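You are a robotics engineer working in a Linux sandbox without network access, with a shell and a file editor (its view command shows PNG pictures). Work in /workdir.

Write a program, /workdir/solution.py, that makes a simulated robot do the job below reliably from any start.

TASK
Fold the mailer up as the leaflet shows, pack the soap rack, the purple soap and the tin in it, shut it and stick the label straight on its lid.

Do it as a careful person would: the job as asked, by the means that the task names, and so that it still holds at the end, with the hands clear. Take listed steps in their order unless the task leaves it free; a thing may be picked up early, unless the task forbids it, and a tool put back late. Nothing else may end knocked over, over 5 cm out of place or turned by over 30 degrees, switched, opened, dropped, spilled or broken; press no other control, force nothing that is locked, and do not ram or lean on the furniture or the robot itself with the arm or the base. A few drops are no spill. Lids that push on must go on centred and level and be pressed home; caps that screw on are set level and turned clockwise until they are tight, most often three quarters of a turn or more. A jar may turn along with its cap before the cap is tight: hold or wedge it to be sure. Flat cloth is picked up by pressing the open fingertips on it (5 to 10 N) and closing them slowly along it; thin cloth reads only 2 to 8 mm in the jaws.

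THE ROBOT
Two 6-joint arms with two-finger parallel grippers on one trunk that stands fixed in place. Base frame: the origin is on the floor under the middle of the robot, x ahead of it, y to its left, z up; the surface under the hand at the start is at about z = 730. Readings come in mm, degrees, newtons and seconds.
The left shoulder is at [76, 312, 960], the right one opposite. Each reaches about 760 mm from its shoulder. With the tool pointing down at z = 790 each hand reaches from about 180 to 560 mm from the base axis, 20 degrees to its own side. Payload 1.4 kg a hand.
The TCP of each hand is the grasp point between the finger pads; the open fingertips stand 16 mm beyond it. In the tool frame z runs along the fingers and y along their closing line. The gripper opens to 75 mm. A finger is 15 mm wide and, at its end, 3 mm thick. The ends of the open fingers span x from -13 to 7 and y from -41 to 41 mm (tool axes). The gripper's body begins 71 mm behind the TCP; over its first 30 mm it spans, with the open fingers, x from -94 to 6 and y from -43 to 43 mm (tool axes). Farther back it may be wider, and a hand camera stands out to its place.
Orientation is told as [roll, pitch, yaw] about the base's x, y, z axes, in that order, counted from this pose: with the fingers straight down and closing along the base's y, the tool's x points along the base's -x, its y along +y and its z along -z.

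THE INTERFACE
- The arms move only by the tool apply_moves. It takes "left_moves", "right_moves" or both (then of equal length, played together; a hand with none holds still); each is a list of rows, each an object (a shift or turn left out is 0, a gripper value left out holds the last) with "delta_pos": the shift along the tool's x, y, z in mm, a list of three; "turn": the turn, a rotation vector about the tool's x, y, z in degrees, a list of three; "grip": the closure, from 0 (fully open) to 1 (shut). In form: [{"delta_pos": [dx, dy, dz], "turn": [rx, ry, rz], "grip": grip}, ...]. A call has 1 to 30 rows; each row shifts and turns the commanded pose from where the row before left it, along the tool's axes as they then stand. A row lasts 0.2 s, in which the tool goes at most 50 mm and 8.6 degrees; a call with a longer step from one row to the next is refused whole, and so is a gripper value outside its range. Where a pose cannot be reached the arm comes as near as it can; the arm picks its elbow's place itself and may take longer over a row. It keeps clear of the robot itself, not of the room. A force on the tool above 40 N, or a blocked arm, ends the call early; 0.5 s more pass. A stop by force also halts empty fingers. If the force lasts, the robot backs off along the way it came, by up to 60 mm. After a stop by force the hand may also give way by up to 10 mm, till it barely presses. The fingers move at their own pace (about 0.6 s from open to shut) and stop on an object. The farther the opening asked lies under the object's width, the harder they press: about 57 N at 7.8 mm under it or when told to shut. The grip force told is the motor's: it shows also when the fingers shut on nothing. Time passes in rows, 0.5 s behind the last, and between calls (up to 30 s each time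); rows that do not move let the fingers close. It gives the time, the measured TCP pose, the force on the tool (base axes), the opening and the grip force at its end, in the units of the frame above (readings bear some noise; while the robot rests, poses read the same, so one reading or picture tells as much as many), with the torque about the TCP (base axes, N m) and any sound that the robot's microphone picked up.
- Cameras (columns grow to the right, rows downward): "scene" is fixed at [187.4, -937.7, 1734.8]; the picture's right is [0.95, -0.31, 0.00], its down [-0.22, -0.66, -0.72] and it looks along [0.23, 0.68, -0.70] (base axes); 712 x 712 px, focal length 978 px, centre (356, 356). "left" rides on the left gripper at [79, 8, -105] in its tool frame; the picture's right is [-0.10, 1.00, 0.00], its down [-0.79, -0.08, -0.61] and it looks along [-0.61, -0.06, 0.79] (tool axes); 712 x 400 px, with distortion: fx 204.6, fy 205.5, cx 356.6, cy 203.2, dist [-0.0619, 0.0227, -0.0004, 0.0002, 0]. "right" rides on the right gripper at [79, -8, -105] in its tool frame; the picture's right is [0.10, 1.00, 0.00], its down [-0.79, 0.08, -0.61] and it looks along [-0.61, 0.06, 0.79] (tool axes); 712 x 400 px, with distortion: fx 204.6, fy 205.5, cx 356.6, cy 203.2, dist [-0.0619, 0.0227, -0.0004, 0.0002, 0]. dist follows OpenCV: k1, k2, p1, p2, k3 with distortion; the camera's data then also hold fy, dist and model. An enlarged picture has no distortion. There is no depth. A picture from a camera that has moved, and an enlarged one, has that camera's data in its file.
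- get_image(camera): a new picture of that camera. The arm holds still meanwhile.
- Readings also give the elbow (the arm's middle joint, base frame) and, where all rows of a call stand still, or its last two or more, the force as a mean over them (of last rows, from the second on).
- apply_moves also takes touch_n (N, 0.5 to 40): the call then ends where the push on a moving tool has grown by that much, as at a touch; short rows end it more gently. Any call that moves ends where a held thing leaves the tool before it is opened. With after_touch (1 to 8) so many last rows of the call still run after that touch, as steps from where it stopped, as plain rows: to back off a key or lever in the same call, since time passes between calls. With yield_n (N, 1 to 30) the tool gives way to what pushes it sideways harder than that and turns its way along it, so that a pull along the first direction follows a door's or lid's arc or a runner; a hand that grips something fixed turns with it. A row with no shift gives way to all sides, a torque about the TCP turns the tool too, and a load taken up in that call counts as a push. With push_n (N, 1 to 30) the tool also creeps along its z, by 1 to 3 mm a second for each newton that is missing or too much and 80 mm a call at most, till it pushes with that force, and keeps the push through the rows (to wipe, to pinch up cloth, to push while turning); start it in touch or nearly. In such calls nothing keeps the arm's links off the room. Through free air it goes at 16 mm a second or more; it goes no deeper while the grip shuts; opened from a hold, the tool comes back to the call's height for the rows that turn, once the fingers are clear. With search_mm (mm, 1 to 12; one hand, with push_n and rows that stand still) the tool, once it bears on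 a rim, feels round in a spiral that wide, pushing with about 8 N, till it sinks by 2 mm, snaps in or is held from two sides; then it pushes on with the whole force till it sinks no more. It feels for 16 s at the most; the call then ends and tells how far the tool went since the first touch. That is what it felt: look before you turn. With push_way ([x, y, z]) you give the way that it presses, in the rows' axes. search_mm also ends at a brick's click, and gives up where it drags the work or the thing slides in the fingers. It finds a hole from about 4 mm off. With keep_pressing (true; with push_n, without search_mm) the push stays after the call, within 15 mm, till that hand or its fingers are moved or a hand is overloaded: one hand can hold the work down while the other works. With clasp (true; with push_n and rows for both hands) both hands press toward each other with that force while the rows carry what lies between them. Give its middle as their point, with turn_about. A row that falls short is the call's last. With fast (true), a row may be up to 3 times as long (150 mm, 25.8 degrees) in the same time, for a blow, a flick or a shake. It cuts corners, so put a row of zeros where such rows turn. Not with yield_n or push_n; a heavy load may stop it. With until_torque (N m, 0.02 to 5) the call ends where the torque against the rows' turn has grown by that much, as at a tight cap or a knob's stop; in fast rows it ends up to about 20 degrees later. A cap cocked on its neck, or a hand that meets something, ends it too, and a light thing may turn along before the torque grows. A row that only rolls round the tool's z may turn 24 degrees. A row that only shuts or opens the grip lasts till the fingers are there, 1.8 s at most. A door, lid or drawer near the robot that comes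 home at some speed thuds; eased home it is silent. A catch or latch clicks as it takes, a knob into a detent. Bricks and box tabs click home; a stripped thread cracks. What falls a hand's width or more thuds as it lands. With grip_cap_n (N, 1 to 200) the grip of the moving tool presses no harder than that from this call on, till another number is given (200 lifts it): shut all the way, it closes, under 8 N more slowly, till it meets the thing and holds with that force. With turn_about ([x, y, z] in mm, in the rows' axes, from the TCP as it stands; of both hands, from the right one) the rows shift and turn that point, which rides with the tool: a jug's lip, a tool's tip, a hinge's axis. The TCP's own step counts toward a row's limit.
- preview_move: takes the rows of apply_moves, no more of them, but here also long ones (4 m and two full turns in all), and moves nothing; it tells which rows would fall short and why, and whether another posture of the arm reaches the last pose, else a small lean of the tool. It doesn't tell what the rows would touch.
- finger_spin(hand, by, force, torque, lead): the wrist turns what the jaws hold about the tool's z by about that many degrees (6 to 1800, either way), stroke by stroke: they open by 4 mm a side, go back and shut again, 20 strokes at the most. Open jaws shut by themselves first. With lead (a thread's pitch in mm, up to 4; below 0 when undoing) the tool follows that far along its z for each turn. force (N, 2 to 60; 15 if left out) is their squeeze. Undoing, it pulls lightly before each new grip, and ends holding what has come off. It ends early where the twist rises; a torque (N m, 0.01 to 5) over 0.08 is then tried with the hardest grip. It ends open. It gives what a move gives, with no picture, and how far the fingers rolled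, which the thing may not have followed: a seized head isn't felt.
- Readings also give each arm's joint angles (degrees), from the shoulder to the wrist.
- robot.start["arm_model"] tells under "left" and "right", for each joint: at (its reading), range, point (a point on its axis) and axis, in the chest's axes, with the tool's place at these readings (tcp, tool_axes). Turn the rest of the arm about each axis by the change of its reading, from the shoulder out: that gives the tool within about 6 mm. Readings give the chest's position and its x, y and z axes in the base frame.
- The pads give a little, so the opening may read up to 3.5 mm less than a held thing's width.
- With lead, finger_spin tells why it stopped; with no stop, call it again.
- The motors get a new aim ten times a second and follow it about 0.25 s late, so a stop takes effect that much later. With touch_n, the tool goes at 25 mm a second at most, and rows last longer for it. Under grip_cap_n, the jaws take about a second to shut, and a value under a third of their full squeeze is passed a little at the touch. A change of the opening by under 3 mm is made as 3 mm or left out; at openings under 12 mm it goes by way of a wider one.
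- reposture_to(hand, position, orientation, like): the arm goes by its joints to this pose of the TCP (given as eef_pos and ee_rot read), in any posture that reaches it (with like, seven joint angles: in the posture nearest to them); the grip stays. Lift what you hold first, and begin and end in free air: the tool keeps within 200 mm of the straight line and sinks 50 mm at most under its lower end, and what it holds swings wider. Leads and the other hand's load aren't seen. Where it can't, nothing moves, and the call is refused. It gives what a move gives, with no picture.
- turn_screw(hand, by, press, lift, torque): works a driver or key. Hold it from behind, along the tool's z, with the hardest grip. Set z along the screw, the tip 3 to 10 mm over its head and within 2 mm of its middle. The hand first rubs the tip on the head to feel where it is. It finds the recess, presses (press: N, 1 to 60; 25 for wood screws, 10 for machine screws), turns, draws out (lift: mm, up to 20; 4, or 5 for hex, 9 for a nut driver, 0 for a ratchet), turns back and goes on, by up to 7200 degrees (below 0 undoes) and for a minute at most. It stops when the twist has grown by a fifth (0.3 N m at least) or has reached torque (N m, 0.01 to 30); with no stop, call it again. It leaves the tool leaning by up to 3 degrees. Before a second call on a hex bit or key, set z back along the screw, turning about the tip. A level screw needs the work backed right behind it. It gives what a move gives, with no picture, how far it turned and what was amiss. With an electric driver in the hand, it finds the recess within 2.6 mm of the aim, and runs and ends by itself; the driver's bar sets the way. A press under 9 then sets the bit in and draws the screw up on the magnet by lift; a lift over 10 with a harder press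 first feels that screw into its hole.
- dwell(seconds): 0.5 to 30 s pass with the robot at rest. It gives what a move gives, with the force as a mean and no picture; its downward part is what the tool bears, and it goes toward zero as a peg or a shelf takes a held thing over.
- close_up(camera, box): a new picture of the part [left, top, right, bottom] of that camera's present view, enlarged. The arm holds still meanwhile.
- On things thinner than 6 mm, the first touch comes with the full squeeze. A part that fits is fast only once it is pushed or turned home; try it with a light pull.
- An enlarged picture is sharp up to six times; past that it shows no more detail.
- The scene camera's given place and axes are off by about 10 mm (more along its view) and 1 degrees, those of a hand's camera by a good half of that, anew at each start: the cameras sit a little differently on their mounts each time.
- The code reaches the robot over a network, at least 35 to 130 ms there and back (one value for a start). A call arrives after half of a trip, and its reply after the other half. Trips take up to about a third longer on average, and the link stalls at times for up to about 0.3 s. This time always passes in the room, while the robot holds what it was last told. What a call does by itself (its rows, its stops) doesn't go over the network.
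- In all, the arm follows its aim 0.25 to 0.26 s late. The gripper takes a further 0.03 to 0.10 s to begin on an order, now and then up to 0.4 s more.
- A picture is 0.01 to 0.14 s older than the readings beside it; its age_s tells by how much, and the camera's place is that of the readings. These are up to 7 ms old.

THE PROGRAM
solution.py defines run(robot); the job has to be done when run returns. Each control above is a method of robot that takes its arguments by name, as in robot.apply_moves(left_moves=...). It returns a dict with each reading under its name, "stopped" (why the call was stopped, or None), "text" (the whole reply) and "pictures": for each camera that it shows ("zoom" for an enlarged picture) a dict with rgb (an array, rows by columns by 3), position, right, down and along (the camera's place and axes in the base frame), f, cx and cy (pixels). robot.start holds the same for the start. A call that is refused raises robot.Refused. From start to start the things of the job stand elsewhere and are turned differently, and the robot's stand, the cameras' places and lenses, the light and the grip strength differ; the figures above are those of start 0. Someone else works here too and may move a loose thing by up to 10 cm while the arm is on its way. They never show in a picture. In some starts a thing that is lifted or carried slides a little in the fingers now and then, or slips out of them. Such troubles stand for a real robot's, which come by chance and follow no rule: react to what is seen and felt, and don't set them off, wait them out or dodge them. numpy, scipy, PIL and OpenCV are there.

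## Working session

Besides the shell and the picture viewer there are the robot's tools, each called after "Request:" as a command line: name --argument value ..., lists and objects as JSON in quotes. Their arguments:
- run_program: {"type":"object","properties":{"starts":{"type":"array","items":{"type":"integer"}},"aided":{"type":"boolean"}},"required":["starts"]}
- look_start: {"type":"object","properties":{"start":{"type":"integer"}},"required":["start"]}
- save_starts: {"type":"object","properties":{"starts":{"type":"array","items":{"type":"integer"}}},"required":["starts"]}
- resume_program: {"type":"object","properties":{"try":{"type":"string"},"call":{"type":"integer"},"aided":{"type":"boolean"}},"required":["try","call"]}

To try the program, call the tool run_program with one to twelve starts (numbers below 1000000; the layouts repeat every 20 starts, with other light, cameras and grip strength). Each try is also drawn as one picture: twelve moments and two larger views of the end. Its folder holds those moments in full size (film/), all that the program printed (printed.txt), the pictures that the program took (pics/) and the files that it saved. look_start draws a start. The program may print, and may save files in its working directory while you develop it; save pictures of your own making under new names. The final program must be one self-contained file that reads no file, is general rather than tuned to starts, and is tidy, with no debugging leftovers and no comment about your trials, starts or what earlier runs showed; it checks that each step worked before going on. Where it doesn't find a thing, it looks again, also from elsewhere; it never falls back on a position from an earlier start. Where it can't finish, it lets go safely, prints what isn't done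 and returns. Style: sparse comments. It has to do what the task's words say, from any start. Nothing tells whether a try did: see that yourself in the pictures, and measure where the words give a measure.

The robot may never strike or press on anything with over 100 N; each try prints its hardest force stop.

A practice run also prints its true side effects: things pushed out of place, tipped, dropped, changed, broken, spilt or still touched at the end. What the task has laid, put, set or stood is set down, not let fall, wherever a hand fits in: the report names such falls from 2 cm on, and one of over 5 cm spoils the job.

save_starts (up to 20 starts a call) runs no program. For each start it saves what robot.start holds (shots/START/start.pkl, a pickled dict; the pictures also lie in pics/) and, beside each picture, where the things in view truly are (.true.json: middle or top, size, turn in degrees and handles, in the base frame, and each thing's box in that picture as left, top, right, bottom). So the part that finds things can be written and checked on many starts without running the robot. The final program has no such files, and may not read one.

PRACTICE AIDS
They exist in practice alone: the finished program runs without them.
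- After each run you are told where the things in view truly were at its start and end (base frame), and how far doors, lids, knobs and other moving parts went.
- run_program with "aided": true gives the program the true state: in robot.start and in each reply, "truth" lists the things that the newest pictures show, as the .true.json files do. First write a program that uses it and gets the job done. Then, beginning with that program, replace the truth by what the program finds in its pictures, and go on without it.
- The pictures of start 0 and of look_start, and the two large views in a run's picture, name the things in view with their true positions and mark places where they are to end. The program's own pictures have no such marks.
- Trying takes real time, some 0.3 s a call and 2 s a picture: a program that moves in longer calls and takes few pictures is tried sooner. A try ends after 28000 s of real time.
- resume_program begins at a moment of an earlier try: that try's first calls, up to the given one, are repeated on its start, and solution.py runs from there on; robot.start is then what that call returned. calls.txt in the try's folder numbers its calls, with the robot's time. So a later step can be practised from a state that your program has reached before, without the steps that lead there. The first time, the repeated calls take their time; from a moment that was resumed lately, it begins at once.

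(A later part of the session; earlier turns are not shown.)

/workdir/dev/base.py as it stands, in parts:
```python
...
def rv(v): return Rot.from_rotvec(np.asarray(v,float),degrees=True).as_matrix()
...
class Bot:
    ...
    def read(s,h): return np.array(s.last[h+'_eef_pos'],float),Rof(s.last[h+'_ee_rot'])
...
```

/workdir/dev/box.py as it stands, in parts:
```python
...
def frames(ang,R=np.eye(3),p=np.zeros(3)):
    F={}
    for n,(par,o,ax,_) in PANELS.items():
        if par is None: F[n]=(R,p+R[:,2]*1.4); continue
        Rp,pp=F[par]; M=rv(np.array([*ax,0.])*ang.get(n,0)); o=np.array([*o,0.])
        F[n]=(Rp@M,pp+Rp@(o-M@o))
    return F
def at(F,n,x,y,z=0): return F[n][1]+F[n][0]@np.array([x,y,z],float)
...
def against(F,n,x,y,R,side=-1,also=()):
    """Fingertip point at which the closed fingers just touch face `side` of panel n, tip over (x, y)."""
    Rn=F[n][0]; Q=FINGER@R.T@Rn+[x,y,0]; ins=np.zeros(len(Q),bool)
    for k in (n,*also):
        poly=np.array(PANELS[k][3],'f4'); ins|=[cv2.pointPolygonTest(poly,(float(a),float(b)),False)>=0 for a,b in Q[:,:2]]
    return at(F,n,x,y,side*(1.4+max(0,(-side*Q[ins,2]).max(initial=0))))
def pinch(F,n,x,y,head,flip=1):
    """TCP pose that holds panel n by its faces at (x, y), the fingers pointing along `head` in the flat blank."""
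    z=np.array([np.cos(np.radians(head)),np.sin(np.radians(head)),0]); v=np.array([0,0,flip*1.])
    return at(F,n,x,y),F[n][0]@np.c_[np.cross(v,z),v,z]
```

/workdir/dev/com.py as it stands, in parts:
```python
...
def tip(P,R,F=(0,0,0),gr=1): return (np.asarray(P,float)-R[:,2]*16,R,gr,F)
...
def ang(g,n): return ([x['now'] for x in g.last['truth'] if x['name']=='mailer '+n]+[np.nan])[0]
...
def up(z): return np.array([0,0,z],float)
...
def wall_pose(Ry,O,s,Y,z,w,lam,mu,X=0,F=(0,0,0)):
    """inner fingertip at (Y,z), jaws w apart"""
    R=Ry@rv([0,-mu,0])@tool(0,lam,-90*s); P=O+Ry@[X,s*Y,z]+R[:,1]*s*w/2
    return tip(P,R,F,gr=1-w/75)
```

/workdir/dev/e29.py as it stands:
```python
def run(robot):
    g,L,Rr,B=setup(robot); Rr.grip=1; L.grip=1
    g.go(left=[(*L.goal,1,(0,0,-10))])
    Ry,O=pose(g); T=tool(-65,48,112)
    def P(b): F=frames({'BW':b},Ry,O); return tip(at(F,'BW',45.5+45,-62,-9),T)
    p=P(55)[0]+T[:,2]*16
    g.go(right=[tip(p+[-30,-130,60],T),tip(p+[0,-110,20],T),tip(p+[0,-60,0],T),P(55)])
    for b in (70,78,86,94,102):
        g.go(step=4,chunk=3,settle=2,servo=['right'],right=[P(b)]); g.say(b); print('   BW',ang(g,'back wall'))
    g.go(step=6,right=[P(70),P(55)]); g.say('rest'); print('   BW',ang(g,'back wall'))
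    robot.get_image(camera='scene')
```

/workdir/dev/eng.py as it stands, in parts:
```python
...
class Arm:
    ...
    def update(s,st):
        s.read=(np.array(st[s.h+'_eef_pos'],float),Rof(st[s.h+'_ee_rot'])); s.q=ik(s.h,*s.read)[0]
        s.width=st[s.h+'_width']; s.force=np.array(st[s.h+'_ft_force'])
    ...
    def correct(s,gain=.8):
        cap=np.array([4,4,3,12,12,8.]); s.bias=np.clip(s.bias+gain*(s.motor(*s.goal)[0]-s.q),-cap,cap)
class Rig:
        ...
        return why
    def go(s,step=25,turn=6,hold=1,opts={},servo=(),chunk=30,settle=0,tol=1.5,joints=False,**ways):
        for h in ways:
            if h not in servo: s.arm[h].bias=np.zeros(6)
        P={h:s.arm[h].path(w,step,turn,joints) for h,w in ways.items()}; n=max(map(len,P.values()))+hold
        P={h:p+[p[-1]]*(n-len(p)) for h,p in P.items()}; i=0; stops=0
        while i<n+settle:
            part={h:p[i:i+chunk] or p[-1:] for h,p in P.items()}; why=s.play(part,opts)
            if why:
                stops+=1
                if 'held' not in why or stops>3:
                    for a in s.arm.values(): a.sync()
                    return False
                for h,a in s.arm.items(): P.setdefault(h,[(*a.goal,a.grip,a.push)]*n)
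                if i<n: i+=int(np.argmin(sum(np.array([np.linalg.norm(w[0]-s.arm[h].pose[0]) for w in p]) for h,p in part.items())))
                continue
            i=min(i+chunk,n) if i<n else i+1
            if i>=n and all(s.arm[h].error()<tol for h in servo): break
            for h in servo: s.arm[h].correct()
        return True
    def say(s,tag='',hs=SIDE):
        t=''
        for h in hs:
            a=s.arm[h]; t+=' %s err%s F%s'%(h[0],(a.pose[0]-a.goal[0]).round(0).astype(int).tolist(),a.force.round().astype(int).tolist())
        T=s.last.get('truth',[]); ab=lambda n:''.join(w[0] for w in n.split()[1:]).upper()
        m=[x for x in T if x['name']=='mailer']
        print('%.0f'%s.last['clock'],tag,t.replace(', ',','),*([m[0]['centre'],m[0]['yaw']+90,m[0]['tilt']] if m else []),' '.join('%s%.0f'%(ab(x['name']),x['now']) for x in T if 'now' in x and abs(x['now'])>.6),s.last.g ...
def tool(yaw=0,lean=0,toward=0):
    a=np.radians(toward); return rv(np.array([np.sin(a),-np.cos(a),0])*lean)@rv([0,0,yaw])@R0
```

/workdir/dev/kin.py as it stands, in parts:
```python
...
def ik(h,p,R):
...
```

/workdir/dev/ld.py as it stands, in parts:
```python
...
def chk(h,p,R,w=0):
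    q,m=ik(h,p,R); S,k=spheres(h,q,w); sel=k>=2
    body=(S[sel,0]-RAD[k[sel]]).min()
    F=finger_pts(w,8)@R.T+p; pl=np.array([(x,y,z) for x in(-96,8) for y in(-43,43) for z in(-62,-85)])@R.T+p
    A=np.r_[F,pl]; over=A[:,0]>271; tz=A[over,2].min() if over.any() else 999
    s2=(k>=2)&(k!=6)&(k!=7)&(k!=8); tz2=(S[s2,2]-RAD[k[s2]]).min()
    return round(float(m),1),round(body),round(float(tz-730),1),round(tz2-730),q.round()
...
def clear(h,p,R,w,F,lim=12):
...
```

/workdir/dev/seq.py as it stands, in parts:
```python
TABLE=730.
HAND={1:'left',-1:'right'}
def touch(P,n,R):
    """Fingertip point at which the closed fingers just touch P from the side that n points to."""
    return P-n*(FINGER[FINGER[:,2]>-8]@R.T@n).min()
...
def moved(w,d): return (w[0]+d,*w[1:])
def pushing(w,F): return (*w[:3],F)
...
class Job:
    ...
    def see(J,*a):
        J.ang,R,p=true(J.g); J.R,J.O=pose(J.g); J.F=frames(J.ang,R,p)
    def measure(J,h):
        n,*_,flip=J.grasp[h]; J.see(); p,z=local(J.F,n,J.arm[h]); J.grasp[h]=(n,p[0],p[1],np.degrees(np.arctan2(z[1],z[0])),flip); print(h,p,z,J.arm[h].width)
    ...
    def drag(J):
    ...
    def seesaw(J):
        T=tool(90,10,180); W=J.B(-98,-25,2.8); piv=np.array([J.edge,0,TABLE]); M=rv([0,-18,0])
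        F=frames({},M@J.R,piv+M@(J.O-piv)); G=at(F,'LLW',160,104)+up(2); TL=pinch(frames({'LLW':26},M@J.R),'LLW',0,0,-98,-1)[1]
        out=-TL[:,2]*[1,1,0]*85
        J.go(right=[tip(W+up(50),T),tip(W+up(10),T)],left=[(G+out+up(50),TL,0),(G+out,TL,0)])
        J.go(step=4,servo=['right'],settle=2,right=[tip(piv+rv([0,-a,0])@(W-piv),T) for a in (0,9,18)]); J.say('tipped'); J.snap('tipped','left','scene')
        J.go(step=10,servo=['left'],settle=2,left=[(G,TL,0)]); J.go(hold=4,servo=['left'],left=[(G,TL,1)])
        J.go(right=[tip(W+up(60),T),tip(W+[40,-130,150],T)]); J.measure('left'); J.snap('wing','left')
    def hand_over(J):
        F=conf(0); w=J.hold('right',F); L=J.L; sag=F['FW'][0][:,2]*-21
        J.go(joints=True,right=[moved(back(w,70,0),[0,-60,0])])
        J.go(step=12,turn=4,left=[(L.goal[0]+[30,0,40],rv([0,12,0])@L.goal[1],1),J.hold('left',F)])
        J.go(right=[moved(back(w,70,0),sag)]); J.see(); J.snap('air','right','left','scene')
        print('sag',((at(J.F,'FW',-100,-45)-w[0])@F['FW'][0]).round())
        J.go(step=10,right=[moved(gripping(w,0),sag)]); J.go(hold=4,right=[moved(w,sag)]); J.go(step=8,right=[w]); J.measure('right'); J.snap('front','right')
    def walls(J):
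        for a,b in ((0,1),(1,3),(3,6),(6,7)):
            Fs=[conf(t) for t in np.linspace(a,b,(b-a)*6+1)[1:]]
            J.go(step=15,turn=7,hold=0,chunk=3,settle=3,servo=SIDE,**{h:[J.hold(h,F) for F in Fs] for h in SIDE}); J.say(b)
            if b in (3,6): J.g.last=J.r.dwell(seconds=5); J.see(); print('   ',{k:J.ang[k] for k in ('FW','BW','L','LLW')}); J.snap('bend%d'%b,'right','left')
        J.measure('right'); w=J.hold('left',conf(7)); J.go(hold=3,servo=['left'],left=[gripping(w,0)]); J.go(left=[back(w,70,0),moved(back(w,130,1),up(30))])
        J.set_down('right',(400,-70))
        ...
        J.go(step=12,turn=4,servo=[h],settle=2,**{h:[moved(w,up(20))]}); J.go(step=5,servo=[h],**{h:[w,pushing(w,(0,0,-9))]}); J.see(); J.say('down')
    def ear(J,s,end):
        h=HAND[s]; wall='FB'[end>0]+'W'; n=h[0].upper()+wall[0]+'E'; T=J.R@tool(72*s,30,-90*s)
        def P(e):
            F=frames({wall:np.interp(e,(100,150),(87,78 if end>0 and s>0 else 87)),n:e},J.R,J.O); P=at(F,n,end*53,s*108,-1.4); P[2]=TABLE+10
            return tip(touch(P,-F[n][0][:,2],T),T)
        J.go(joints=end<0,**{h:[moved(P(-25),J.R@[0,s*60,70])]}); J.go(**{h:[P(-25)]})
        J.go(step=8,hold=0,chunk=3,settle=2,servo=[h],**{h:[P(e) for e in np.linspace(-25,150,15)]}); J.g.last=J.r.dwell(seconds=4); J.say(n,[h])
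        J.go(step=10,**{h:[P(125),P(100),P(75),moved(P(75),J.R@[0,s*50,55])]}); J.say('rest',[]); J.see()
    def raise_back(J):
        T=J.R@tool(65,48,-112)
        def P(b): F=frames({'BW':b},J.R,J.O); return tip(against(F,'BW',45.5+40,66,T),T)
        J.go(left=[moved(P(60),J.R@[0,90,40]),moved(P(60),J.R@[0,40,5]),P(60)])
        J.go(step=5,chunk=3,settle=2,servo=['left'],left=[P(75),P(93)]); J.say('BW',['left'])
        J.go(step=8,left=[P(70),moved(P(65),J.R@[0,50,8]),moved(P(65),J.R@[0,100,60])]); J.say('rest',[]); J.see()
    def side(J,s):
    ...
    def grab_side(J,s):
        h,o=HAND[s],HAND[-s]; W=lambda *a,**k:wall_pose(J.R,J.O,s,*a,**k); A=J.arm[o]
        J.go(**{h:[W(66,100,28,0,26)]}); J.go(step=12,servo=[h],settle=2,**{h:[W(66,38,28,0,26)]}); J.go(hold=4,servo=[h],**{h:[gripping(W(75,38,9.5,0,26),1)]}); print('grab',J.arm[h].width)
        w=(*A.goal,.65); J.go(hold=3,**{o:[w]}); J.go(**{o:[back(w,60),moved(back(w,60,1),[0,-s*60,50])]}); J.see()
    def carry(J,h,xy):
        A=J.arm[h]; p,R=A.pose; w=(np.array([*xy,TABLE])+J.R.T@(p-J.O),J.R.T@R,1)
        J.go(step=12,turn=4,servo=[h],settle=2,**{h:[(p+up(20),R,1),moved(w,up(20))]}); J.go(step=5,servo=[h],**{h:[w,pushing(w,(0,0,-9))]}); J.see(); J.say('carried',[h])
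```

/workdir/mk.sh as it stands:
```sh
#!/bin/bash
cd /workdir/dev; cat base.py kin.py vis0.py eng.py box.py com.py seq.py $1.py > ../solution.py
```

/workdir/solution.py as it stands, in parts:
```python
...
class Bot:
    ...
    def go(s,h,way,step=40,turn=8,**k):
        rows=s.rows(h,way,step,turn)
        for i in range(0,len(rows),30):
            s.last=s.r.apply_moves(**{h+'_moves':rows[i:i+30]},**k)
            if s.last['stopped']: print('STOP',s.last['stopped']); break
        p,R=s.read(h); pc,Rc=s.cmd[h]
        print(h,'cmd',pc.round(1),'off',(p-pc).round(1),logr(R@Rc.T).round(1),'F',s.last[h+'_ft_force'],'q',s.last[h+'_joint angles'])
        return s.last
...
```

```bash
cd /workdir && python3 - <<'E'
s=open('dev/seq.py').read()
s=s.replace("""F=frames({wall:np.interp(e,(100,150),(87,78 if end>0 and s>0 else 87)),n:e},J.R,J.O); P=at(F,n,end*53,s*108,-1.4); P[2]=TABLE+10""",
"""h=15 if end>0 and s>0 else 24
            F=frames({wall:np.interp(e,(100,150),(87,78) if end>0 and s>0 else (89,89)),n:e},J.R,J.O); P=at(F,n,end*(44+h),s*110,-1.4)""")
s=s.replace("""    def raise_back(J):""","""    def lock_back(J):
        T=J.R@tool(65,48,-112); ex=J.R[:,0]; w=(*J.Rr.goal,1)
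        def P(b): F=frames({'BW':b},J.R,J.O); return tip(against(F,'BW',45.5+48,60,T),T)
        J.go(left=[moved(P(60),J.R@[0,90,60]),moved(P(60),J.R@[0,40,5]),P(60)])
        J.go(step=5,servo=['left'],left=[P(75),P(86)])
        for f in (5,9,14):
            J.go(hold=3,left=[pushing(P(88),-ex*f)],right=[pushing(w,ex*f+up(-9))]); J.see(); J.say('lock%d'%f)
            if J.ang['BW']>87: break
        J.go(step=8,right=[pushing(w,up(-9))],left=[P(85),P(70),moved(P(65),J.R@[0,50,8]),moved(P(65),J.R@[0,100,60])]); J.say('rest',[]); J.see()
    def raise_back(J):""")
open('dev/seq.py','w').write(s)
E
cat > dev/e33.py <<'E'
def run(robot):
    J=Job(robot); J.drag(); J.seesaw(); J.hand_over(); J.walls()
    J.ear(1,-1); J.ear(1,1); J.raise_back(); J.side(1); J.lock_back(); J.grab_side(1); J.carry('left',(400,40))
    J.ear(-1,-1); J.ear(-1,1); J.side(-1)
E
./mk.sh e33
```

```text
(no output)
```

Request:
run_program --starts '[1]' --aided true

```text
start 1: the program ran to its end; ended at 302 s after 179 calls; force stops 0; side effects: sp box left inner is still touched; picture: runs/038_start1/film.png
truly, at the start (base frame, mm): mailer middle [452.0, -55.0, 731.0], turned -89.0 degrees; soap rack middle [564.0, 272.0, 750.0], turned -83.0 degrees; mailer inside top [456.0, -55.0, 733.0], turned -89.0 degrees; purple soap middle [397.0, 243.0, 750.0], turned -76.0 degrees; tin middle [480.0, 258.0, 750.0], turned -90.0 degrees; label middle [453.0, -390.0, 806.0], turned -90.0 degrees; mailer right front ear middle [375.0, -157.0, 731.0], turned to -0.0 degrees (shut 90.0, open 0.0); mailer front wall middle [372.0, -57.0, 731.0], turned to -0.0 degrees (shut 90.0, open 0.0); mailer right outer wall middle [454.0, -173.0, 731.0], turned to -0.0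 degrees (shut 90.0, open 0.0); mailer right wall top middle [455.0, -211.0, 731.0], turned to -0.0 degrees (shut 90.0, open 0.0); mailer left front ear middle [371.0, 43.0, 731.0], turned to -0.0 degrees (shut 90.0, open 0.0); mailer right inner wall middle [456.0, -248.0, 731.0], turned to -0.0 degrees (shut 90.0, open 0.0); mailer right back ear middle [532.0, -154.0, 731.0], turned to 0.0 degrees (shut 90.0, open 0.0); mailer back wall middle [532.0, -54.0, 731.0], turned to -0.0 degrees (shut 90.0, open 0.0); mailer left outer wall middle [449.0, 63.0, 731.0], turned to -0.0 degrees (shut 90.0, open 0.0); mailer left wall top middle [449.0, 100.0, 731.0], turned to 0.0 degrees (shut 90.0, open 0.0)
truly, at the end (base frame, mm): mailer middle [462.0, -52.0, 732.0], turned -72.0 degrees; soap rack middle [564.0, 272.0, 750.0], turned -83.0 degrees; mailer inside top [466.0, -51.0, 733.0], turned -72.0 degrees; purple soap middle [397.0, 243.0, 750.0], turned -76.0 degrees; tin middle [480.0, 258.0, 750.0], turned -90.0 degrees; label middle [448.0, -356.0, 806.0], turned -106.0 degrees; mailer left inner wall middle [401.0, 130.0, 737.0], turned to -3.0 degrees (shut 90.0, open 0.0); mailer left wall top middle [413.0, 95.0, 732.0], turned to 9.9 degrees (shut 90.0, open 0.0); mailer left outer wall middle [425.0, 59.0, 732.0], turned to -0.1 degrees (shut 90.0, open 0.0); mailer right lid wing middle [586.0, -113.0, 827.0], turned to 0.0 degrees (shut 90.0, open 0.0); mailer right front ear middle [446.0, -163.0, 764.0], turned to 1.4 degrees (shut 90.0, open 0.0); mailer right back ear middle [547.0, -129.0, 762.0], turned to -1.4 degrees (shut 90.0, open 0.0); mailer left front ear middle [393.0, 26.0, 766.0], turned to 32.3 degrees (shut 90.0, open 0.0); mailer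 right outer wall middle [499.0, -164.0, 731.0], turned to 0.0 degrees (shut 90.0, open 0.0); mailer lid middle [556.0, -21.0, 828.0], turned to -26.4 degrees (shut 90.0, open 0.0); mailer front wall middle [414.0, -69.0, 765.0], turned to 80.7 degrees (shut 90.0, open 0.0)
truly, parts that move: mailer right front ear turns from 90 (shut) to 0 (open) degrees: -0 at the start, -7.4 to 1.7 on the way, 1.4 at the end; mailer front wall turns from 90 (shut) to 0 (open) degrees: -0 at the start, -6.7 to 139.2 on the way, 80.7 at the end; mailer right outer wall turns from 90 (shut) to 0 (open) degrees: -0 at the start, -1.9 to 3 on the way, 0 at the end; mailer right wall top turns from 90 (shut) to 0 (open) degrees: -0 at the start, -0 to 3.4 on the way, 0.9 at the end; mailer left front ear turns from 90 (shut) to 0 (open) degrees: -0 at the start, -1.1 to 86.6 on the way, 32.3 at the end; mailer right inner wall turns from 90 (shut) to 0 (open) degrees: -0 at the start, -0 to 1.2 on the way, 1 at the end; mailer right back ear turns from 90 (shut) to 0 (open) degrees: 0 at the start, -2.5 to 0 on the way, -1.4 at the end; mailer back wall turns from 90 (shut) to 0 (open) degrees: -0 at the start, -1.4 to 130.5 on the way, 71.2 at the end
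n  l err[-1,-2,-2] F[5,-6,-3] [401.0, -71.0, 732.0] 0.0 0 LFE33 LBE86 FW88 RFE-1 LWT27 BW75 LIW-1 RBE-1 LLW2 
13.0
182 push  l err[-14,13,-18] F[1,-2,12] [401.0, -71.0, 731.0] 0.0 0 LFE18 FW88 LBE86 RFE-1 LWT27 LIW-1 BW74 RBE-1 RWT1 
0.3
194 seated  [401.0, -71.0, 732.0] 0.0 0 FW88 RFE-1 LBE86 LLW2 LFE32 BW74 RBE-1 L-27 RWT1 
200 lock5  l err[-13,1,-6] F[10,0,-1] r err[6,-2,1] F[-6,-1,3] [402.0, -71.0, 736.0] 0.0 5 LBE86 FW94 RFE-1 LLW2 BW93 LOW1 LFE32 L-26 ROW1 RBE-1 LWT27 
206 rest  [403.0, -72.0, 732.0] 0.0 0 FW88 RFE-1 LLW2 ROW1 BW78 RBE-1 LBE86 LIW-1 RWT1 LWT27 LFE32 
grab 0.0
224 carried  l err[-29,14,-22] F[0,-1,3] [397.0, -69.0, 732.0] 3.0 0 LIW-2 LWT16 LFE32 LBE86 RFE-1 LLW2 RWT1 RBE-1 
240 RFE  r err[-2,-1,0] F[0,1,2] [436.0, -55.0, 732.0] 15.0 0 LIW-2 RFE2 LWT14 FW81 LFE32 LBE86 RWT1 RBE-1 BW74 
244 rest  [435.0, -54.0, 732.0] 15.0 0 LIW-2 LWT14 RFE2 LFE32 LBE86 RWT1 RIW1 RBE-1 FW81 
UNREACH right [ 542. -204.  837.] [-2. 82. 13. 95. 59. 52.] -7.5
UNREACH right [ 538. -189.  820.] [-1. 84. 13. 92. 59. 54.] -3.0
258 RBE  r err[0,0,-1] F[-10,-1,2] [444.0, -49.0, 732.0] 18.0 0 LIW-3 RBE-1 LWT13 RFE2 BW71 FW81 RWT1 LFE32 
262 rest  [444.0, -49.0, 732.0] 18.0 0 LIW-3 LWT13 RWT1 RFE2 RIW1 RBE-1 LFE32 LBE86 
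UNREACH right [ 502. -225.  860.] [-4. 72. 29. 92. 54.  9.] -2.4
UNREACH right [ 528. -309.  859.] [-13.  85.  13. 119.  43. -47.] -76.1
UNREACH right [ 526. -301.  797.] [-13.  91.  13. 113.  43. -46.] -69.6
UNREACH right [ 508. -247.  791.] [ -8.  92.  13. 110.  38. -43.] -44.0
272 under  [463.0, -54.0, 732.0] 18.0 0 LIW-2 RIW1 LWT12 RWT1 LFE32 RFE2 LBE86 RBE-1 
UNREACH right [ 510. -238.  802.] [ -7.  91.  13. 110.  37. -41.] -42.8
UNREACH right [ 518. -224.  818.] [ -4.  91.  10. 123.  33. -39.] -48.1
UNREACH right [ 512. -205.  831.] [ -3.  90.  10. 120.  34. -38.] -33.1
UNREACH right [ 505. -186.  843.] [ -1.  87.  10. 118.  33. -36.] -18.4
UNREACH right [ 498. -165.  846.] [  1.  80.  21. 106.  33. -30.] -4.9
284 over  r err[5,-2,1] F[4,2,-2] [463.0, -54.0, 732.0] 18.0 0 LIW-3 RFE2 RBE-1 LWT11 FW81 BW71 RWT1 LFE32 
286 deep  r err[-2,-1,-2] F[1,0,3] [463.0, -54.0, 732.0] 18.0 0 LIW-3 RFE2 LWT11 RBE-1 FW81 BW71 RWT1 LFE32 
287 in  r err[-2,2,-1] F[4,2,-3] [463.0, -54.0, 732.0] 18.0 0 LIW-3 RFE2 LWT11 RBE-1 FW81 RWT1 BW71 LFE32 RIW1 
13.6
291 push  r err[-20,-10,-20] F[0,2,14] [462.0, -54.0, 732.0] 18.0 0 RFE1 LIW-3 LWT11 RWT1 RBE-1 FW81 LFE32 RIW1 BW71 
0.0
302 seated  [462.0, -52.0, 732.0] 18.0 0 LIW-3 LWT10 RFE1 RBE-1 LFE32 L-26 FW81 BW71
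```

```bash
cd /workdir && cat runs/038_start1/printed.txt | head -32
```

```text
13 drag  l err[6,0,2] F[5,-2,1] r err[7,1,2] F[6,0,1] [323.0, -74.0, 732.0] -1.0 0  
22 tipped  l err[-2,1,-3] F[-2,0,3] r err[0,0,1] F[-4,-2,4] [309.0, -72.0, 744.0] -1.0 18 FW-2 
left [159.9 107.2  -1.4] [-0.13 -0.99 -0.  ] 2.0
sag [ -2.  -0. -16.]
right [-100.3  -45.4   -1.7] [ 0.84  0.54 -0.02] 2.3
55 1  l err[2,2,0] F[-5,3,2] r err[0,-1,-3] F[1,-2,-2] [404.0, -85.0, 845.0] 23.0 11 LLW6 FW44 L23 BW14 RWT1 
62 3  l err[0,2,-5] F[4,3,-8] r err[-2,1,2] F[-2,-3,7] [335.0, -90.0, 827.0] 10.0 21 LLW3 FW139 RFE-7 ROW-2 BW50 L-6 RWT1 
    {'FW': 139.1, 'BW': 51.8, 'L': -8.0, 'LLW': 2.4}
78 6  l err[6,2,0] F[3,8,-3] r err[-4,-1,0] F[-4,-6,5] [339.0, -95.0, 845.0] 9.0 51 LLW9 FW50 RFE-1 LFE-1 L-10 LBE-6 LOW-2 
    {'FW': 50.7, 'BW': 51.8, 'L': -11.0, 'LLW': 8.6}
88 7  l err[-2,0,-2] F[-4,1,1] r err[1,1,1] F[0,0,-3] [370.0, -92.0, 840.0] 20.0 3 LLW-9 FW83 RFE-1 LBE-1 ROW-2 BW95 L-43 RBE-1 LOW-2 
right [-99.5 -47.   -0.2] [ 0.85  0.53 -0.  ] 2.3
98 down  l err[0,0,-2] F[4,0,-3] r err[-4,-2,0] F[-1,0,15] [395.0, -72.0, 732.0] 0.0 0 FW89 RFE-1 BW71 RBE-1 RWT1 LFE-1 L-27 RIW1 
118 LFE  l err[-1,0,0] F[-4,2,3] [396.0, -72.0, 732.0] 0.0 0 LFE27 FW89 RFE-1 LBE-1 BW71 RBE-1 RWT1 
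122 rest  [396.0, -72.0, 732.0] 0.0 0 FW89 RFE-1 LFE33 LBE-1 BW71 RBE-1 RWT1 
137 LBE  l err[0,0,0] F[5,-2,-3] [395.0, -72.0, 732.0] 0.0 0 LBE148 FW89 RFE-1 BW62 LFE33 LLW2 L-27 RBE-1 
140 rest  [395.0, -72.0, 732.0] 0.0 0 FW89 RFE-1 LBE86 LFE33 LLW2 BW64 RBE-1 
147 BW  l err[1,1,0] F[-4,3,3] [396.0, -72.0, 735.0] -1.0 5 LBE86 FW93 RFE-1 LLW-2 BW82 LFE33 ROW1 L-27 RBE-1 
152 rest  [396.0, -72.0, 732.0] -1.0 0 FW89 RFE-1 LLW2 BW78 RBE-1 LBE86 RWT1 
163 under  [402.0, -71.0, 732.0] 0.0 0 LIW14 FW88 RFE-1 LWT31 LOW6 BW75 RBE-1 LFE32 RWT1 LBE86 
175 over  l err[1,1,0] F[0,0,3] [401.0, -71.0, 732.0] 0.0 0 LBE86 FW88 LFE33 RFE-1 BW75 LLW2 LWT27 RBE-1 LIW-1 
177 deep  l err[0,2,-1] F[-5,7,1] [401.0, -71.0, 732.0] 0.0 0 LBE86 LFE33 FW88 RFE-1 BW75 LWT27 RBE-1 LLW2 LIW-1 
179 in  l err[-1,-2,-2] F[5,-6,-3] [401.0, -71.0, 732.0] 0.0 0 LFE33 LBE86 FW88 RFE-1 LWT27 BW75 LIW-1 RBE-1 LLW2 
13.0
182 push  l err[-14,13,-18] F[1,-2,12] [401.0, -71.0, 731.0] 0.0 0 LFE18 FW88 LBE86 RFE-1 LWT27 LIW-1 BW74 RBE-1 RWT1 
0.3
194 seated  [401.0, -71.0, 732.0] 0.0 0 FW88 RFE-1 LBE86 LLW2 LFE32 BW74 RBE-1 L-27 RWT1 
200 lock5  l err[-13,1,-6] F[10,0,-1] r err[6,-2,1] F[-6,-1,3] [402.0, -71.0, 736.0] 0.0 5 LBE86 FW94 RFE-1 LLW2 BW93 LOW1 LFE32 L-26 ROW1 RBE-1 LWT27 
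206 rest  [403.0, -72.0, 732.0] 0.0 0 FW88 RFE-1 LLW2 ROW1 BW78 RBE-1 LBE86 LIW-1 RWT1 LWT27 LFE32 
grab 0.0
224 carried  l err[-29,14,-22] F[0,-1,3] [397.0, -69.0, 732.0] 3.0 0 LIW-2 LWT16 LFE32 LBE86 RFE-1 LLW2 RWT1 RBE-1 
240 RFE  r err[-2,-1,0] F[0,1,2] [436.0, -55.0, 732.0] 15.0 0 LIW-2 RFE2 LWT14 FW81 LFE32 LBE86 RWT1 RBE-1 BW74 
```

View /workdir/runs/038_start1/film.png

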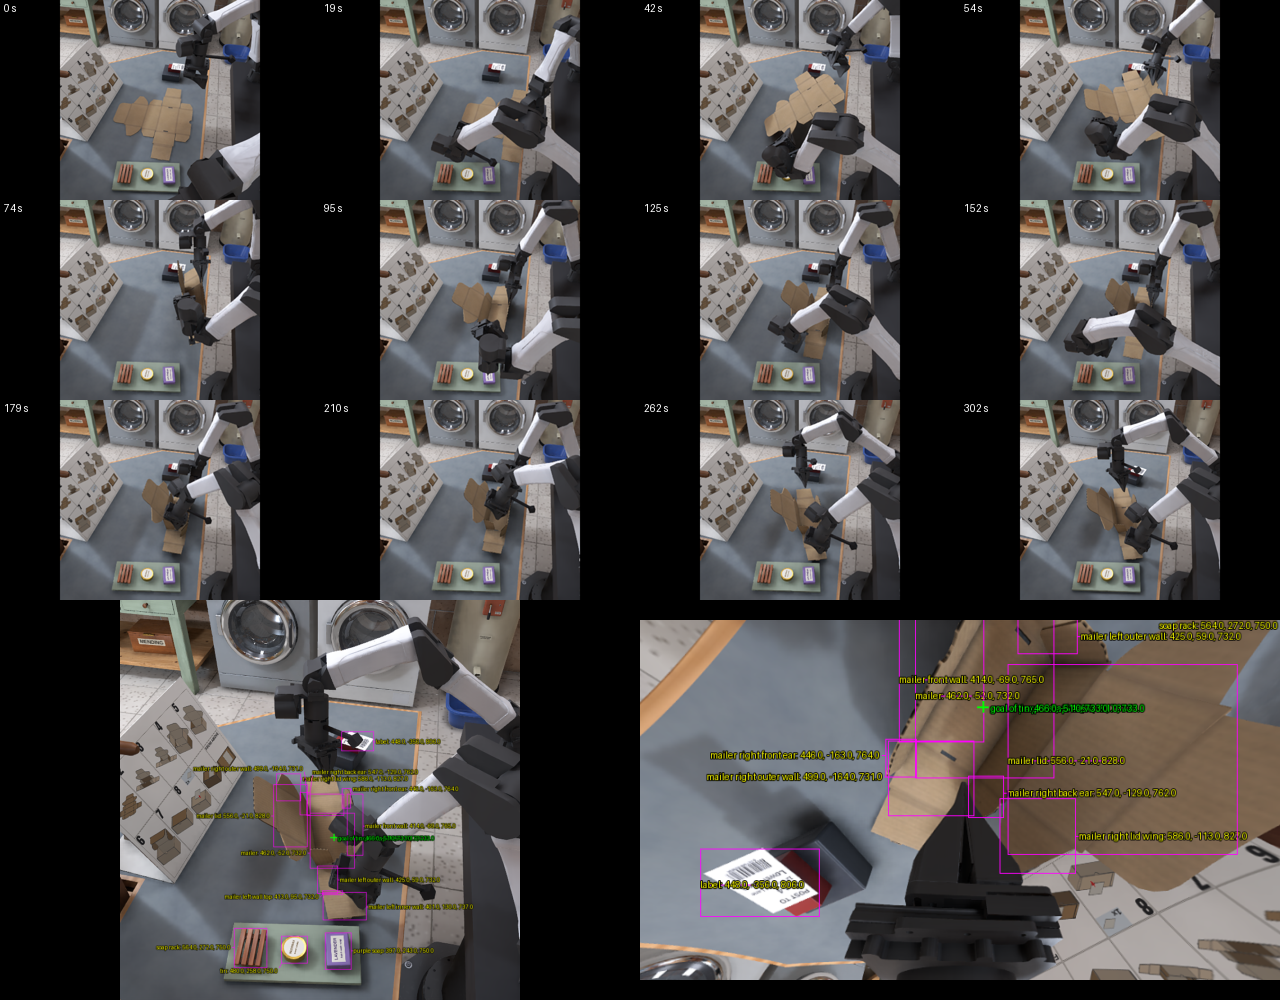

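```bash
cd /workdir && ls -la --time-style=full-iso runs/034*/printed.txt runs/034*/solution.py runs/035*/printed.txt runs/035*/solution.py runs/036*/printed.txt runs/036*/solution.py runs/037*/printed.txt runs/037*/solution.py runs/038*/printed.txt | awk '{print $7,$9}'; for d in runs/034* runs/035* runs/036*; do tail -1 $d/calls.txt; done; ls -la --time-style=full-iso dev/e3[012].py dev/e29.py; cat dev/e24.py dev/e25.py dev/e28.py; sed -n 60,135p runs/038_start1/calls.txt | tr '\n' ';' | sed 's/apply_moves//g'
```

```text
22:54:15.602776714 runs/034_start1/printed.txt
22:53:38.166072187 runs/034_start1/solution.py
22:54:14.870363669 runs/034_start21/printed.txt
22:53:37.514649901 runs/034_start21/solution.py
22:54:20.750363917 runs/034_start3/printed.txt
22:53:38.175333193 runs/034_start3/solution.py
22:54:43.598364881 runs/034_start5/printed.txt
22:53:37.745835216 runs/034_start5/solution.py
22:54:53.550365300 runs/034_start8/printed.txt
22:53:55.225331589 runs/034_start8/solution.py
23:10:18.254404303 runs/035_start1/printed.txt
23:06:39.122395060 runs/035_start1/solution.py
23:17:44.934423143 runs/036_start1/printed.txt
23:11:56.134172024 runs/036_start1/solution.py
23:23:03.994436601 runs/037_start1/printed.txt
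23:21:35.921238390 runs/037_start1/solution.py
23:36:59.979195997 runs/038_start1/printed.txt
13 28.3 s apply_moves
13 28.3 s apply_moves
13 28.2 s apply_moves
13 39.8 s apply_moves
13 37.8 s apply_moves
68 101.3 s apply_moves
102 155.8 s get_image
-rw-r--r-- 1 agent agent 597 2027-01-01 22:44:42.488534721 +0000 dev/e29.py
-rw-r--r-- 1 agent agent 965 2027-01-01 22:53:14.046361103 +0000 dev/e30.py
-rw-r--r-- 1 agent agent 188 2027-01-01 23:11:33.626513385 +0000 dev/e31.py
-rw-r--r-- 1 agent agent 810 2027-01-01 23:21:23.951350458 +0000 dev/e32.py
def wall_pose(Ry,O,s,Y,z,w,lam,mu,X=0):
    """inner fingertip at (Y,z), jaws w apart"""
    R=Ry@rv([0,-mu,0])@tool(0,lam,-90*s); P=O+Ry@[X,s*Y,z]+R[:,1]*s*w/2
    return tip(P,R,gr=1-w/75)
def run(robot):
    g,L,Rr,B=setup(robot); Rr.grip=1; L.grip=1
    Ry,O=pose(g); R0_=Rr.goal; g.go(right=[(*R0_,1,(0,0,-10))])
    T=tool(72,35,-90); Ry,O=pose(g)
    for n,w in (('LBE','BW'),):
        s=1 if n=='LBE' else -1; A={'BW':76}
        def P(e,r=34): F=frames({w:A[w],n:e},Ry,O); return tip(at(F,n,s*(45.5+15),80+r,-4),T)
        g.go(left=[tip(P(-25)[0]+T[:,2]*16+[0,70,40],T)]); g.go(left=[P(-25)])
        for a,b in ((-25,30),(30,60),(60,100),(100,145)):
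            g.go(step=8,hold=0,chunk=3,settle=2,servo=['left'],left=[P(e) for e in np.linspace(a,b,int((b-a)/12)+1)[1:]]); g.say(n+str(b),['left'])
        robot.dwell(seconds=4); robot.get_image(camera='scene')
        g.go(step=10,left=[P(120),P(100),P(80),tip(P(80)[0]+T[:,2]*16+[0,50,50],T)]); g.say('rest',[])
    p,R=Rr.goal; piv=B(0,-228,0); M=rv(Ry@[12,0,0]); U=(piv+M@(p-piv),M@R,1)
    W=lambda *a,**k:wall_pose(Ry,O,1,*a,**k)
    g.go(left=[W(200,150,0,40,0),W(260,130,0,55,0)]); g.go(step=10,right=[U],left=[W(260,60,0,55,0)]); g.say('roll',[])
    g.go(step=10,left=[W(200,48,0,58,0)])
    g.go(step=8,right=[(p,R,1),(p,R,1,(0,0,-10))],left=[W(190,58,0,58,0)]); g.say('on')
    for k in ((165,80,0,58,0),(125,105,0,58,5),(85,112,10,55,10),(60,105,40,48,15),(45,78,49,35,22),(48,60,42,25,25),(53,48,33,15,25),(65,33,20,5,25),(72,28,12,0,25),(80,28,0,0,25)):
        g.go(step=8,turn=4,hold=0,chunk=3,settle=1,servo=['left'],left=[W(*k)]); g.say(k[:2],['left'])
    print(L.width); robot.get_image(camera='scene')
def wall_pose(Ry,O,s,Y,z,w,lam,mu,X=0):
    """inner fingertip at (Y,z), jaws w apart"""
    R=Ry@rv([0,-mu,0])@tool(0,lam,-90*s); P=O+Ry@[X,s*Y,z]+R[:,1]*s*w/2
    return tip(P,R,gr=1-w/75)
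def run(robot):
    g,L,Rr,B=setup(robot); Rr.grip=1
    Ry,O=pose(g); g.go(right=[(*Rr.goal,1,(0,0,-10))]); g.say('start'); print(L.width,(L.pose[0]+L.pose[1][:,2]*16-O)@Ry)
    W=lambda *a,**k:wall_pose(Ry,O,1,*a,**k)
    for k in ((48,45,42,12,22),(46,28,44,6,20),(46,16,46,2,20),(58,15,32,0,20),(66,15,22,0,20),(73,16,13,0,20),(80,17,0,0,20)):
        g.go(step=6,turn=4,hold=2,left=[W(*k)]); g.say(k[:2],['left']); print('   w',L.width,g.last['left_gripper_force'])
    robot.get_image(camera='left')
    g.go(hold=3,left=[W(64,17,32,0,20)]); g.say('open',[])
    g.go(left=[W(64,110,32,0,20)]); g.say('out',[])
    robot.get_image(camera='scene'); print(g.last['text'][-300:])
def run(robot):
    g,L,Rr,B=setup(robot); Rr.grip=1
    Ry,O=pose(g); MU=28
    W=lambda *a,**k:wall_pose(Ry,O,1,*a,**k)
    g.go(opts=dict(grip_cap_n=200),left=[W(66,100,28,0,MU)]); g.go(step=12,servo=['left'],settle=2,left=[W(66,35,28,0,MU)])
    g.go(hold=4,left=[(*W(75,35,9.5,0,MU)[:2],1)]); g.say('grab'); print(L.width)
    p,R=Rr.goal; g.go(hold=3,right=[(p,R,.5)]); g.go(right=[(p-R[:,2]*50,R,.5),(p-R[:,2]*50+[0,-50,60],R,1)])
    Ry,O=np.eye(3),np.array([400,40,730.])
    g.go(step=12,left=[(L.goal[0]+up(10),L.goal[1],1),(*W(75,45,9.5,0,MU)[:2],1),(*W(75,35,9.5,0,MU)[:2],1,(0,0,-8))]); g.say('moved')
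    T=tool(-72,35,90); Ry,O=pose(g)
    for n,w in (('RFE','FW'),('RBE','BW')):
        s=1 if n=='RBE' else -1
        def P(e,r=34): F=frames({w:82,n:e},Ry,O); return tip(at(F,n,s*(45.5+15),-80-r,-4),T)
        e0=-25 if s<0 else -35
        g.go(joints=s<0,right=[tip(P(e0)[0]+T[:,2]*16+[0,-50,70],T)]); g.go(right=[P(e0)])
        for a,b in ((e0,30),(30,100),(100,148)):
            g.go(step=8,hold=0,chunk=3,settle=2,servo=['right'],right=[P(e) for e in np.linspace(a,b,int((b-a)/12)+1)[1:]]); g.say(n+str(b),['right'])
        robot.dwell(seconds=4)
        g.go(step=10,right=[P(120),P(100),P(80),tip(P(80)[0]+T[:,2]*16+[0,-50,50],T)]); g.say('rest',[])
    robot.get_image(camera='scene')
60 88.0 s ;61 89.4 s ;62 91.4 s ;63 94.0 s ;64 94.7 s ;65 95.5 s ;66 97.6 s ;67 103.2 s ;68 104.7 s ;69 105.9 s ;70 107.0 s ;71 108.2 s ;72 109.4 s ;73 110.5 s ;74 111.7 s ;75 112.5 s ;76 113.2 s ;77 117.8 s dwell;78 121.5 s ;79 123.1 s ;80 124.7 s ;81 125.8 s ;82 127.0 s ;83 128.2 s ;84 129.5 s ;85 130.7 s ;86 131.6 s ;87 132.4 s ;88 136.9 s dwell;89 140.5 s ;90 143.1 s ;91 144.3 s ;92 145.4 s ;93 146.6 s ;94 147.3 s ;95 152.2 s ;96 156.1 s ;97 158.3 s ;98 160.5 s ;99 162.9 s ;100 164.2 s ;101 165.5 s ;102 166.7 s ;103 167.9 s ;104 169.1 s ;105 170.2 s ;106 171.4 s ;107 173.0 s ;108 174.0 s ;109 174.8 s ;110 177.1 s ;111 178.7 s ;112 180.5 s ;113 182.2 s ;114 184.0 s ;115 185.4 s ;116 188.6 s ;117 189.3 s ;118 190.1 s ;119 192.2 s ;120 193.6 s ;121 196.8 s ;122 198.9 s ;123 200.5 s ;124 205.8 s ;125 209.9 s ;126 211.8 s ;127 212.6 s ;128 213.3 s ;129 214.9 s ;130 216.7 s ;131 218.8 s ;132 222.0 s ;133 224.2 s ;134 225.8 s ;135 227.3 s ;
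```

```bash
cd /workdir
cat > dev/t.py <<'E'
exec(open('/workdir/dev/ld.py').read())
exec(open('/workdir/dev/seq.py').read().split('AIR=')[0])
import itertools
def test(s,end,h,r,lam,flip,e0=0,e1=150,yaw=0,verbose=False,L=-25):
    hand=HAND[s]; n=hand[0].upper()+'FB'[end>0]+'E'
    O=np.array([400,-70 if s>0 else 40,730.]); R=rv([0,0,yaw]); worst=99; info=''
    for e in np.linspace(e0,e1,7):
        A={'FW':88,'BW':75,'L':L,n:e}
        if end>0: A[n[0]+'FE']=88
        if s<0: A.update(FW=90,BW=90,LFE=90,LBE=90,LOW=90,LWT=90,LIW=90)
        F=frames(A,R,O); l=np.radians(lam)
        d=np.array([-end*np.cos(l),-s*np.sin(l)]); p,T=pinch(F,n,end*(45.5+h),s*(80+r),np.degrees(np.arctan2(d[1],d[0])),flip)
        c=chk(hand,p,T,2.8); cl=clear(hand,p,T,2.8,F,30)
        o=('right',*pinch(F,'FW',-100,-45,32,1),2.8) if s>0 else ('left',*wall_pose(R,O,1,75,38,9.5,0,26)[:2],9.5)
        hs=sorted([(hand,p,T,2.8),o],key=lambda x:x[0]); gp=gap(ik(*hs[0][:3])[0],ik(*hs[1][:3])[0],hs[0][3],hs[1][3])[0]
        k=min(cl,key=cl.get) if cl else ''; v=[(c[0],'reach'),(cl.get(k,30),k),(gp-10,'gap'),(c[1]-90,'body')]
        if verbose: print(round(e),c,cl,round(gp))
        if min(v)[0]<worst: worst=min(v)[0]; info='%s@%d'%(min(v)[1],e)
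    return round(worst,1),info
if __name__=='__main__':
  for s,end in ((1,-1),(1,1),(-1,1)):
    res=[(test(s,end,h,r,lam,flip,e0,145),h,r,lam,flip,e0) for h in (50,) for r in (24,30) for lam in (-40,-25,-10,5,20,35) for flip in (1,-1) for e0 in (0,20)]
    res.sort(key=lambda x:-x[0][0]); print(s,end); [print('  ',x) for x in res[:6]]
E
time python3 dev/t.py
```

```text
1 -1
   ((3, 'FW@145'), 50, 30, 5, -1, 20)
   ((0, 'FW@145'), 50, 24, 5, -1, 20)
   ((0, 'FW@145'), 50, 30, -10, -1, 20)
   ((-3, 'FW@145'), 50, 24, -10, -1, 20)
   ((-4, 'FW@145'), 50, 30, -25, -1, 20)
   ((-7, 'FW@145'), 50, 24, -25, -1, 20)
1 1
   ((-18, 'L@20'), 50, 30, 20, -1, 20)
   ((-19, 'LLW@0'), 50, 24, 35, -1, 0)
   ((-19.0, 'reach@145'), 50, 24, 35, -1, 20)
   ((-19, 'L@24'), 50, 30, 20, -1, 0)
   ((-20.3, 'reach@145'), 50, 30, 35, -1, 20)
   ((-21, 'LLW@0'), 50, 30, 35, -1, 0)
-1 1
   ((-18, 'L@20'), 50, 30, 20, 1, 20)
   ((-19, 'L@24'), 50, 30, 20, 1, 0)
   ((-22, 'RLW@61'), 50, 24, 20, 1, 20)
   ((-23, 'L@48'), 50, 24, 20, 1, 0)
   ((-41, 'L@48'), 50, 30, 5, 1, 0)
   ((np.float64(-41.6), 'gap@145'), 50, 24, 35, 1, 0)
real	0m24.671s
user	0m22.689s
sys	0m0.560s
```

```bash
cd /workdir && python3 - <<'E'
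s=open('dev/seq.py').read()
a=s.index("    def ear(J,s,end):"); b=s.index("    def lock_back")
s=s[:a]+'''    def ear(J,s,end):
        h=HAND[s]; wall='FB'[end>0]+'W'; n=h[0].upper()+wall[0]+'E'; T=J.R@tool(72*s,32,-90*s); loose=end>0 and s>0
        def P(e,f=0):
            F=frames({wall:np.interp(e,(90,150),(82,72)) if loose else 89,n:e},J.R,J.O); N=F[n][0][:,2]
            return tip(touch(at(F,n,end*(45.5+(18 if loose else 34)),s*107,-1.4),-N,T),T,N*f*(20+max(e,0)/3)/70)
        J.go(joints=end<0,**{h:[moved(P(-30),J.R@[0,s*60,70])]}); J.go(servo=[h],settle=2,**{h:[P(-30)]})
        for a,b in ((-30,45),(45,100),(100,152)):
            J.go(step=8,hold=0,servo=[h],**{h:[P(e,4) for e in np.linspace(a,b,6)[1:]]}); J.say(n+str(b),[h])
        J.go(servo=[h],settle=2,**{h:[P(152,4)]}); J.g.last=J.r.dwell(seconds=2); J.say(n,[h])
        J.go(step=10,**{h:[P(125),P(100),P(75),moved(P(75),J.R@[0,s*50,55])]}); J.say('rest',[]); J.see()
'''+s[b:]
open('dev/seq.py','w').write(s)
s=open('dev/eng.py').read()
s=s.replace("""            for h in servo: s.arm[h].correct()""","""            if i<n or i<n+settle: [s.arm[h].correct() for h in servo]""")
open('dev/eng.py','w').write(s)
E
cat > dev/e34.py <<'E'
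def run(robot):
    J=Job(robot); J.Rr.grip=1; J.L.grip=1; J.go(right=[(*J.Rr.goal,1,(0,0,-9))]); J.see(); J.measure('right')
    J.ear(1,-1); J.ear(1,1); J.raise_back(); J.side(1)
E
./mk.sh e34; sed -n 60,68p runs/038_start1/calls.txt
```

```text
60 88.0 s apply_moves
61 89.4 s apply_moves
62 91.4 s apply_moves
63 94.0 s apply_moves
64 94.7 s apply_moves
65 95.5 s apply_moves
66 97.6 s apply_moves
67 103.2 s apply_moves
68 104.7 s apply_moves
```

```bash
cd /workdir && python3 - <<'E'
s=open('dev/eng.py').read()
s=s.replace("""            if i<n or i<n+settle: [s.arm[h].correct() for h in servo]""","""            for h in servo: s.arm[h].correct(gain)""").replace("joints=False,**ways","joints=False,gain=.8,**ways")
open('dev/eng.py','w').write(s)
s=open('dev/seq.py').read()
s=s.replace("J.go(step=8,hold=0,servo=[h],**{h:[P(e,4)","J.go(step=8,hold=0,servo=[h],gain=0,**{h:[P(e,4)")
open('dev/seq.py','w').write(s)
E
./mk.sh e34
```

```text
(no output)
```

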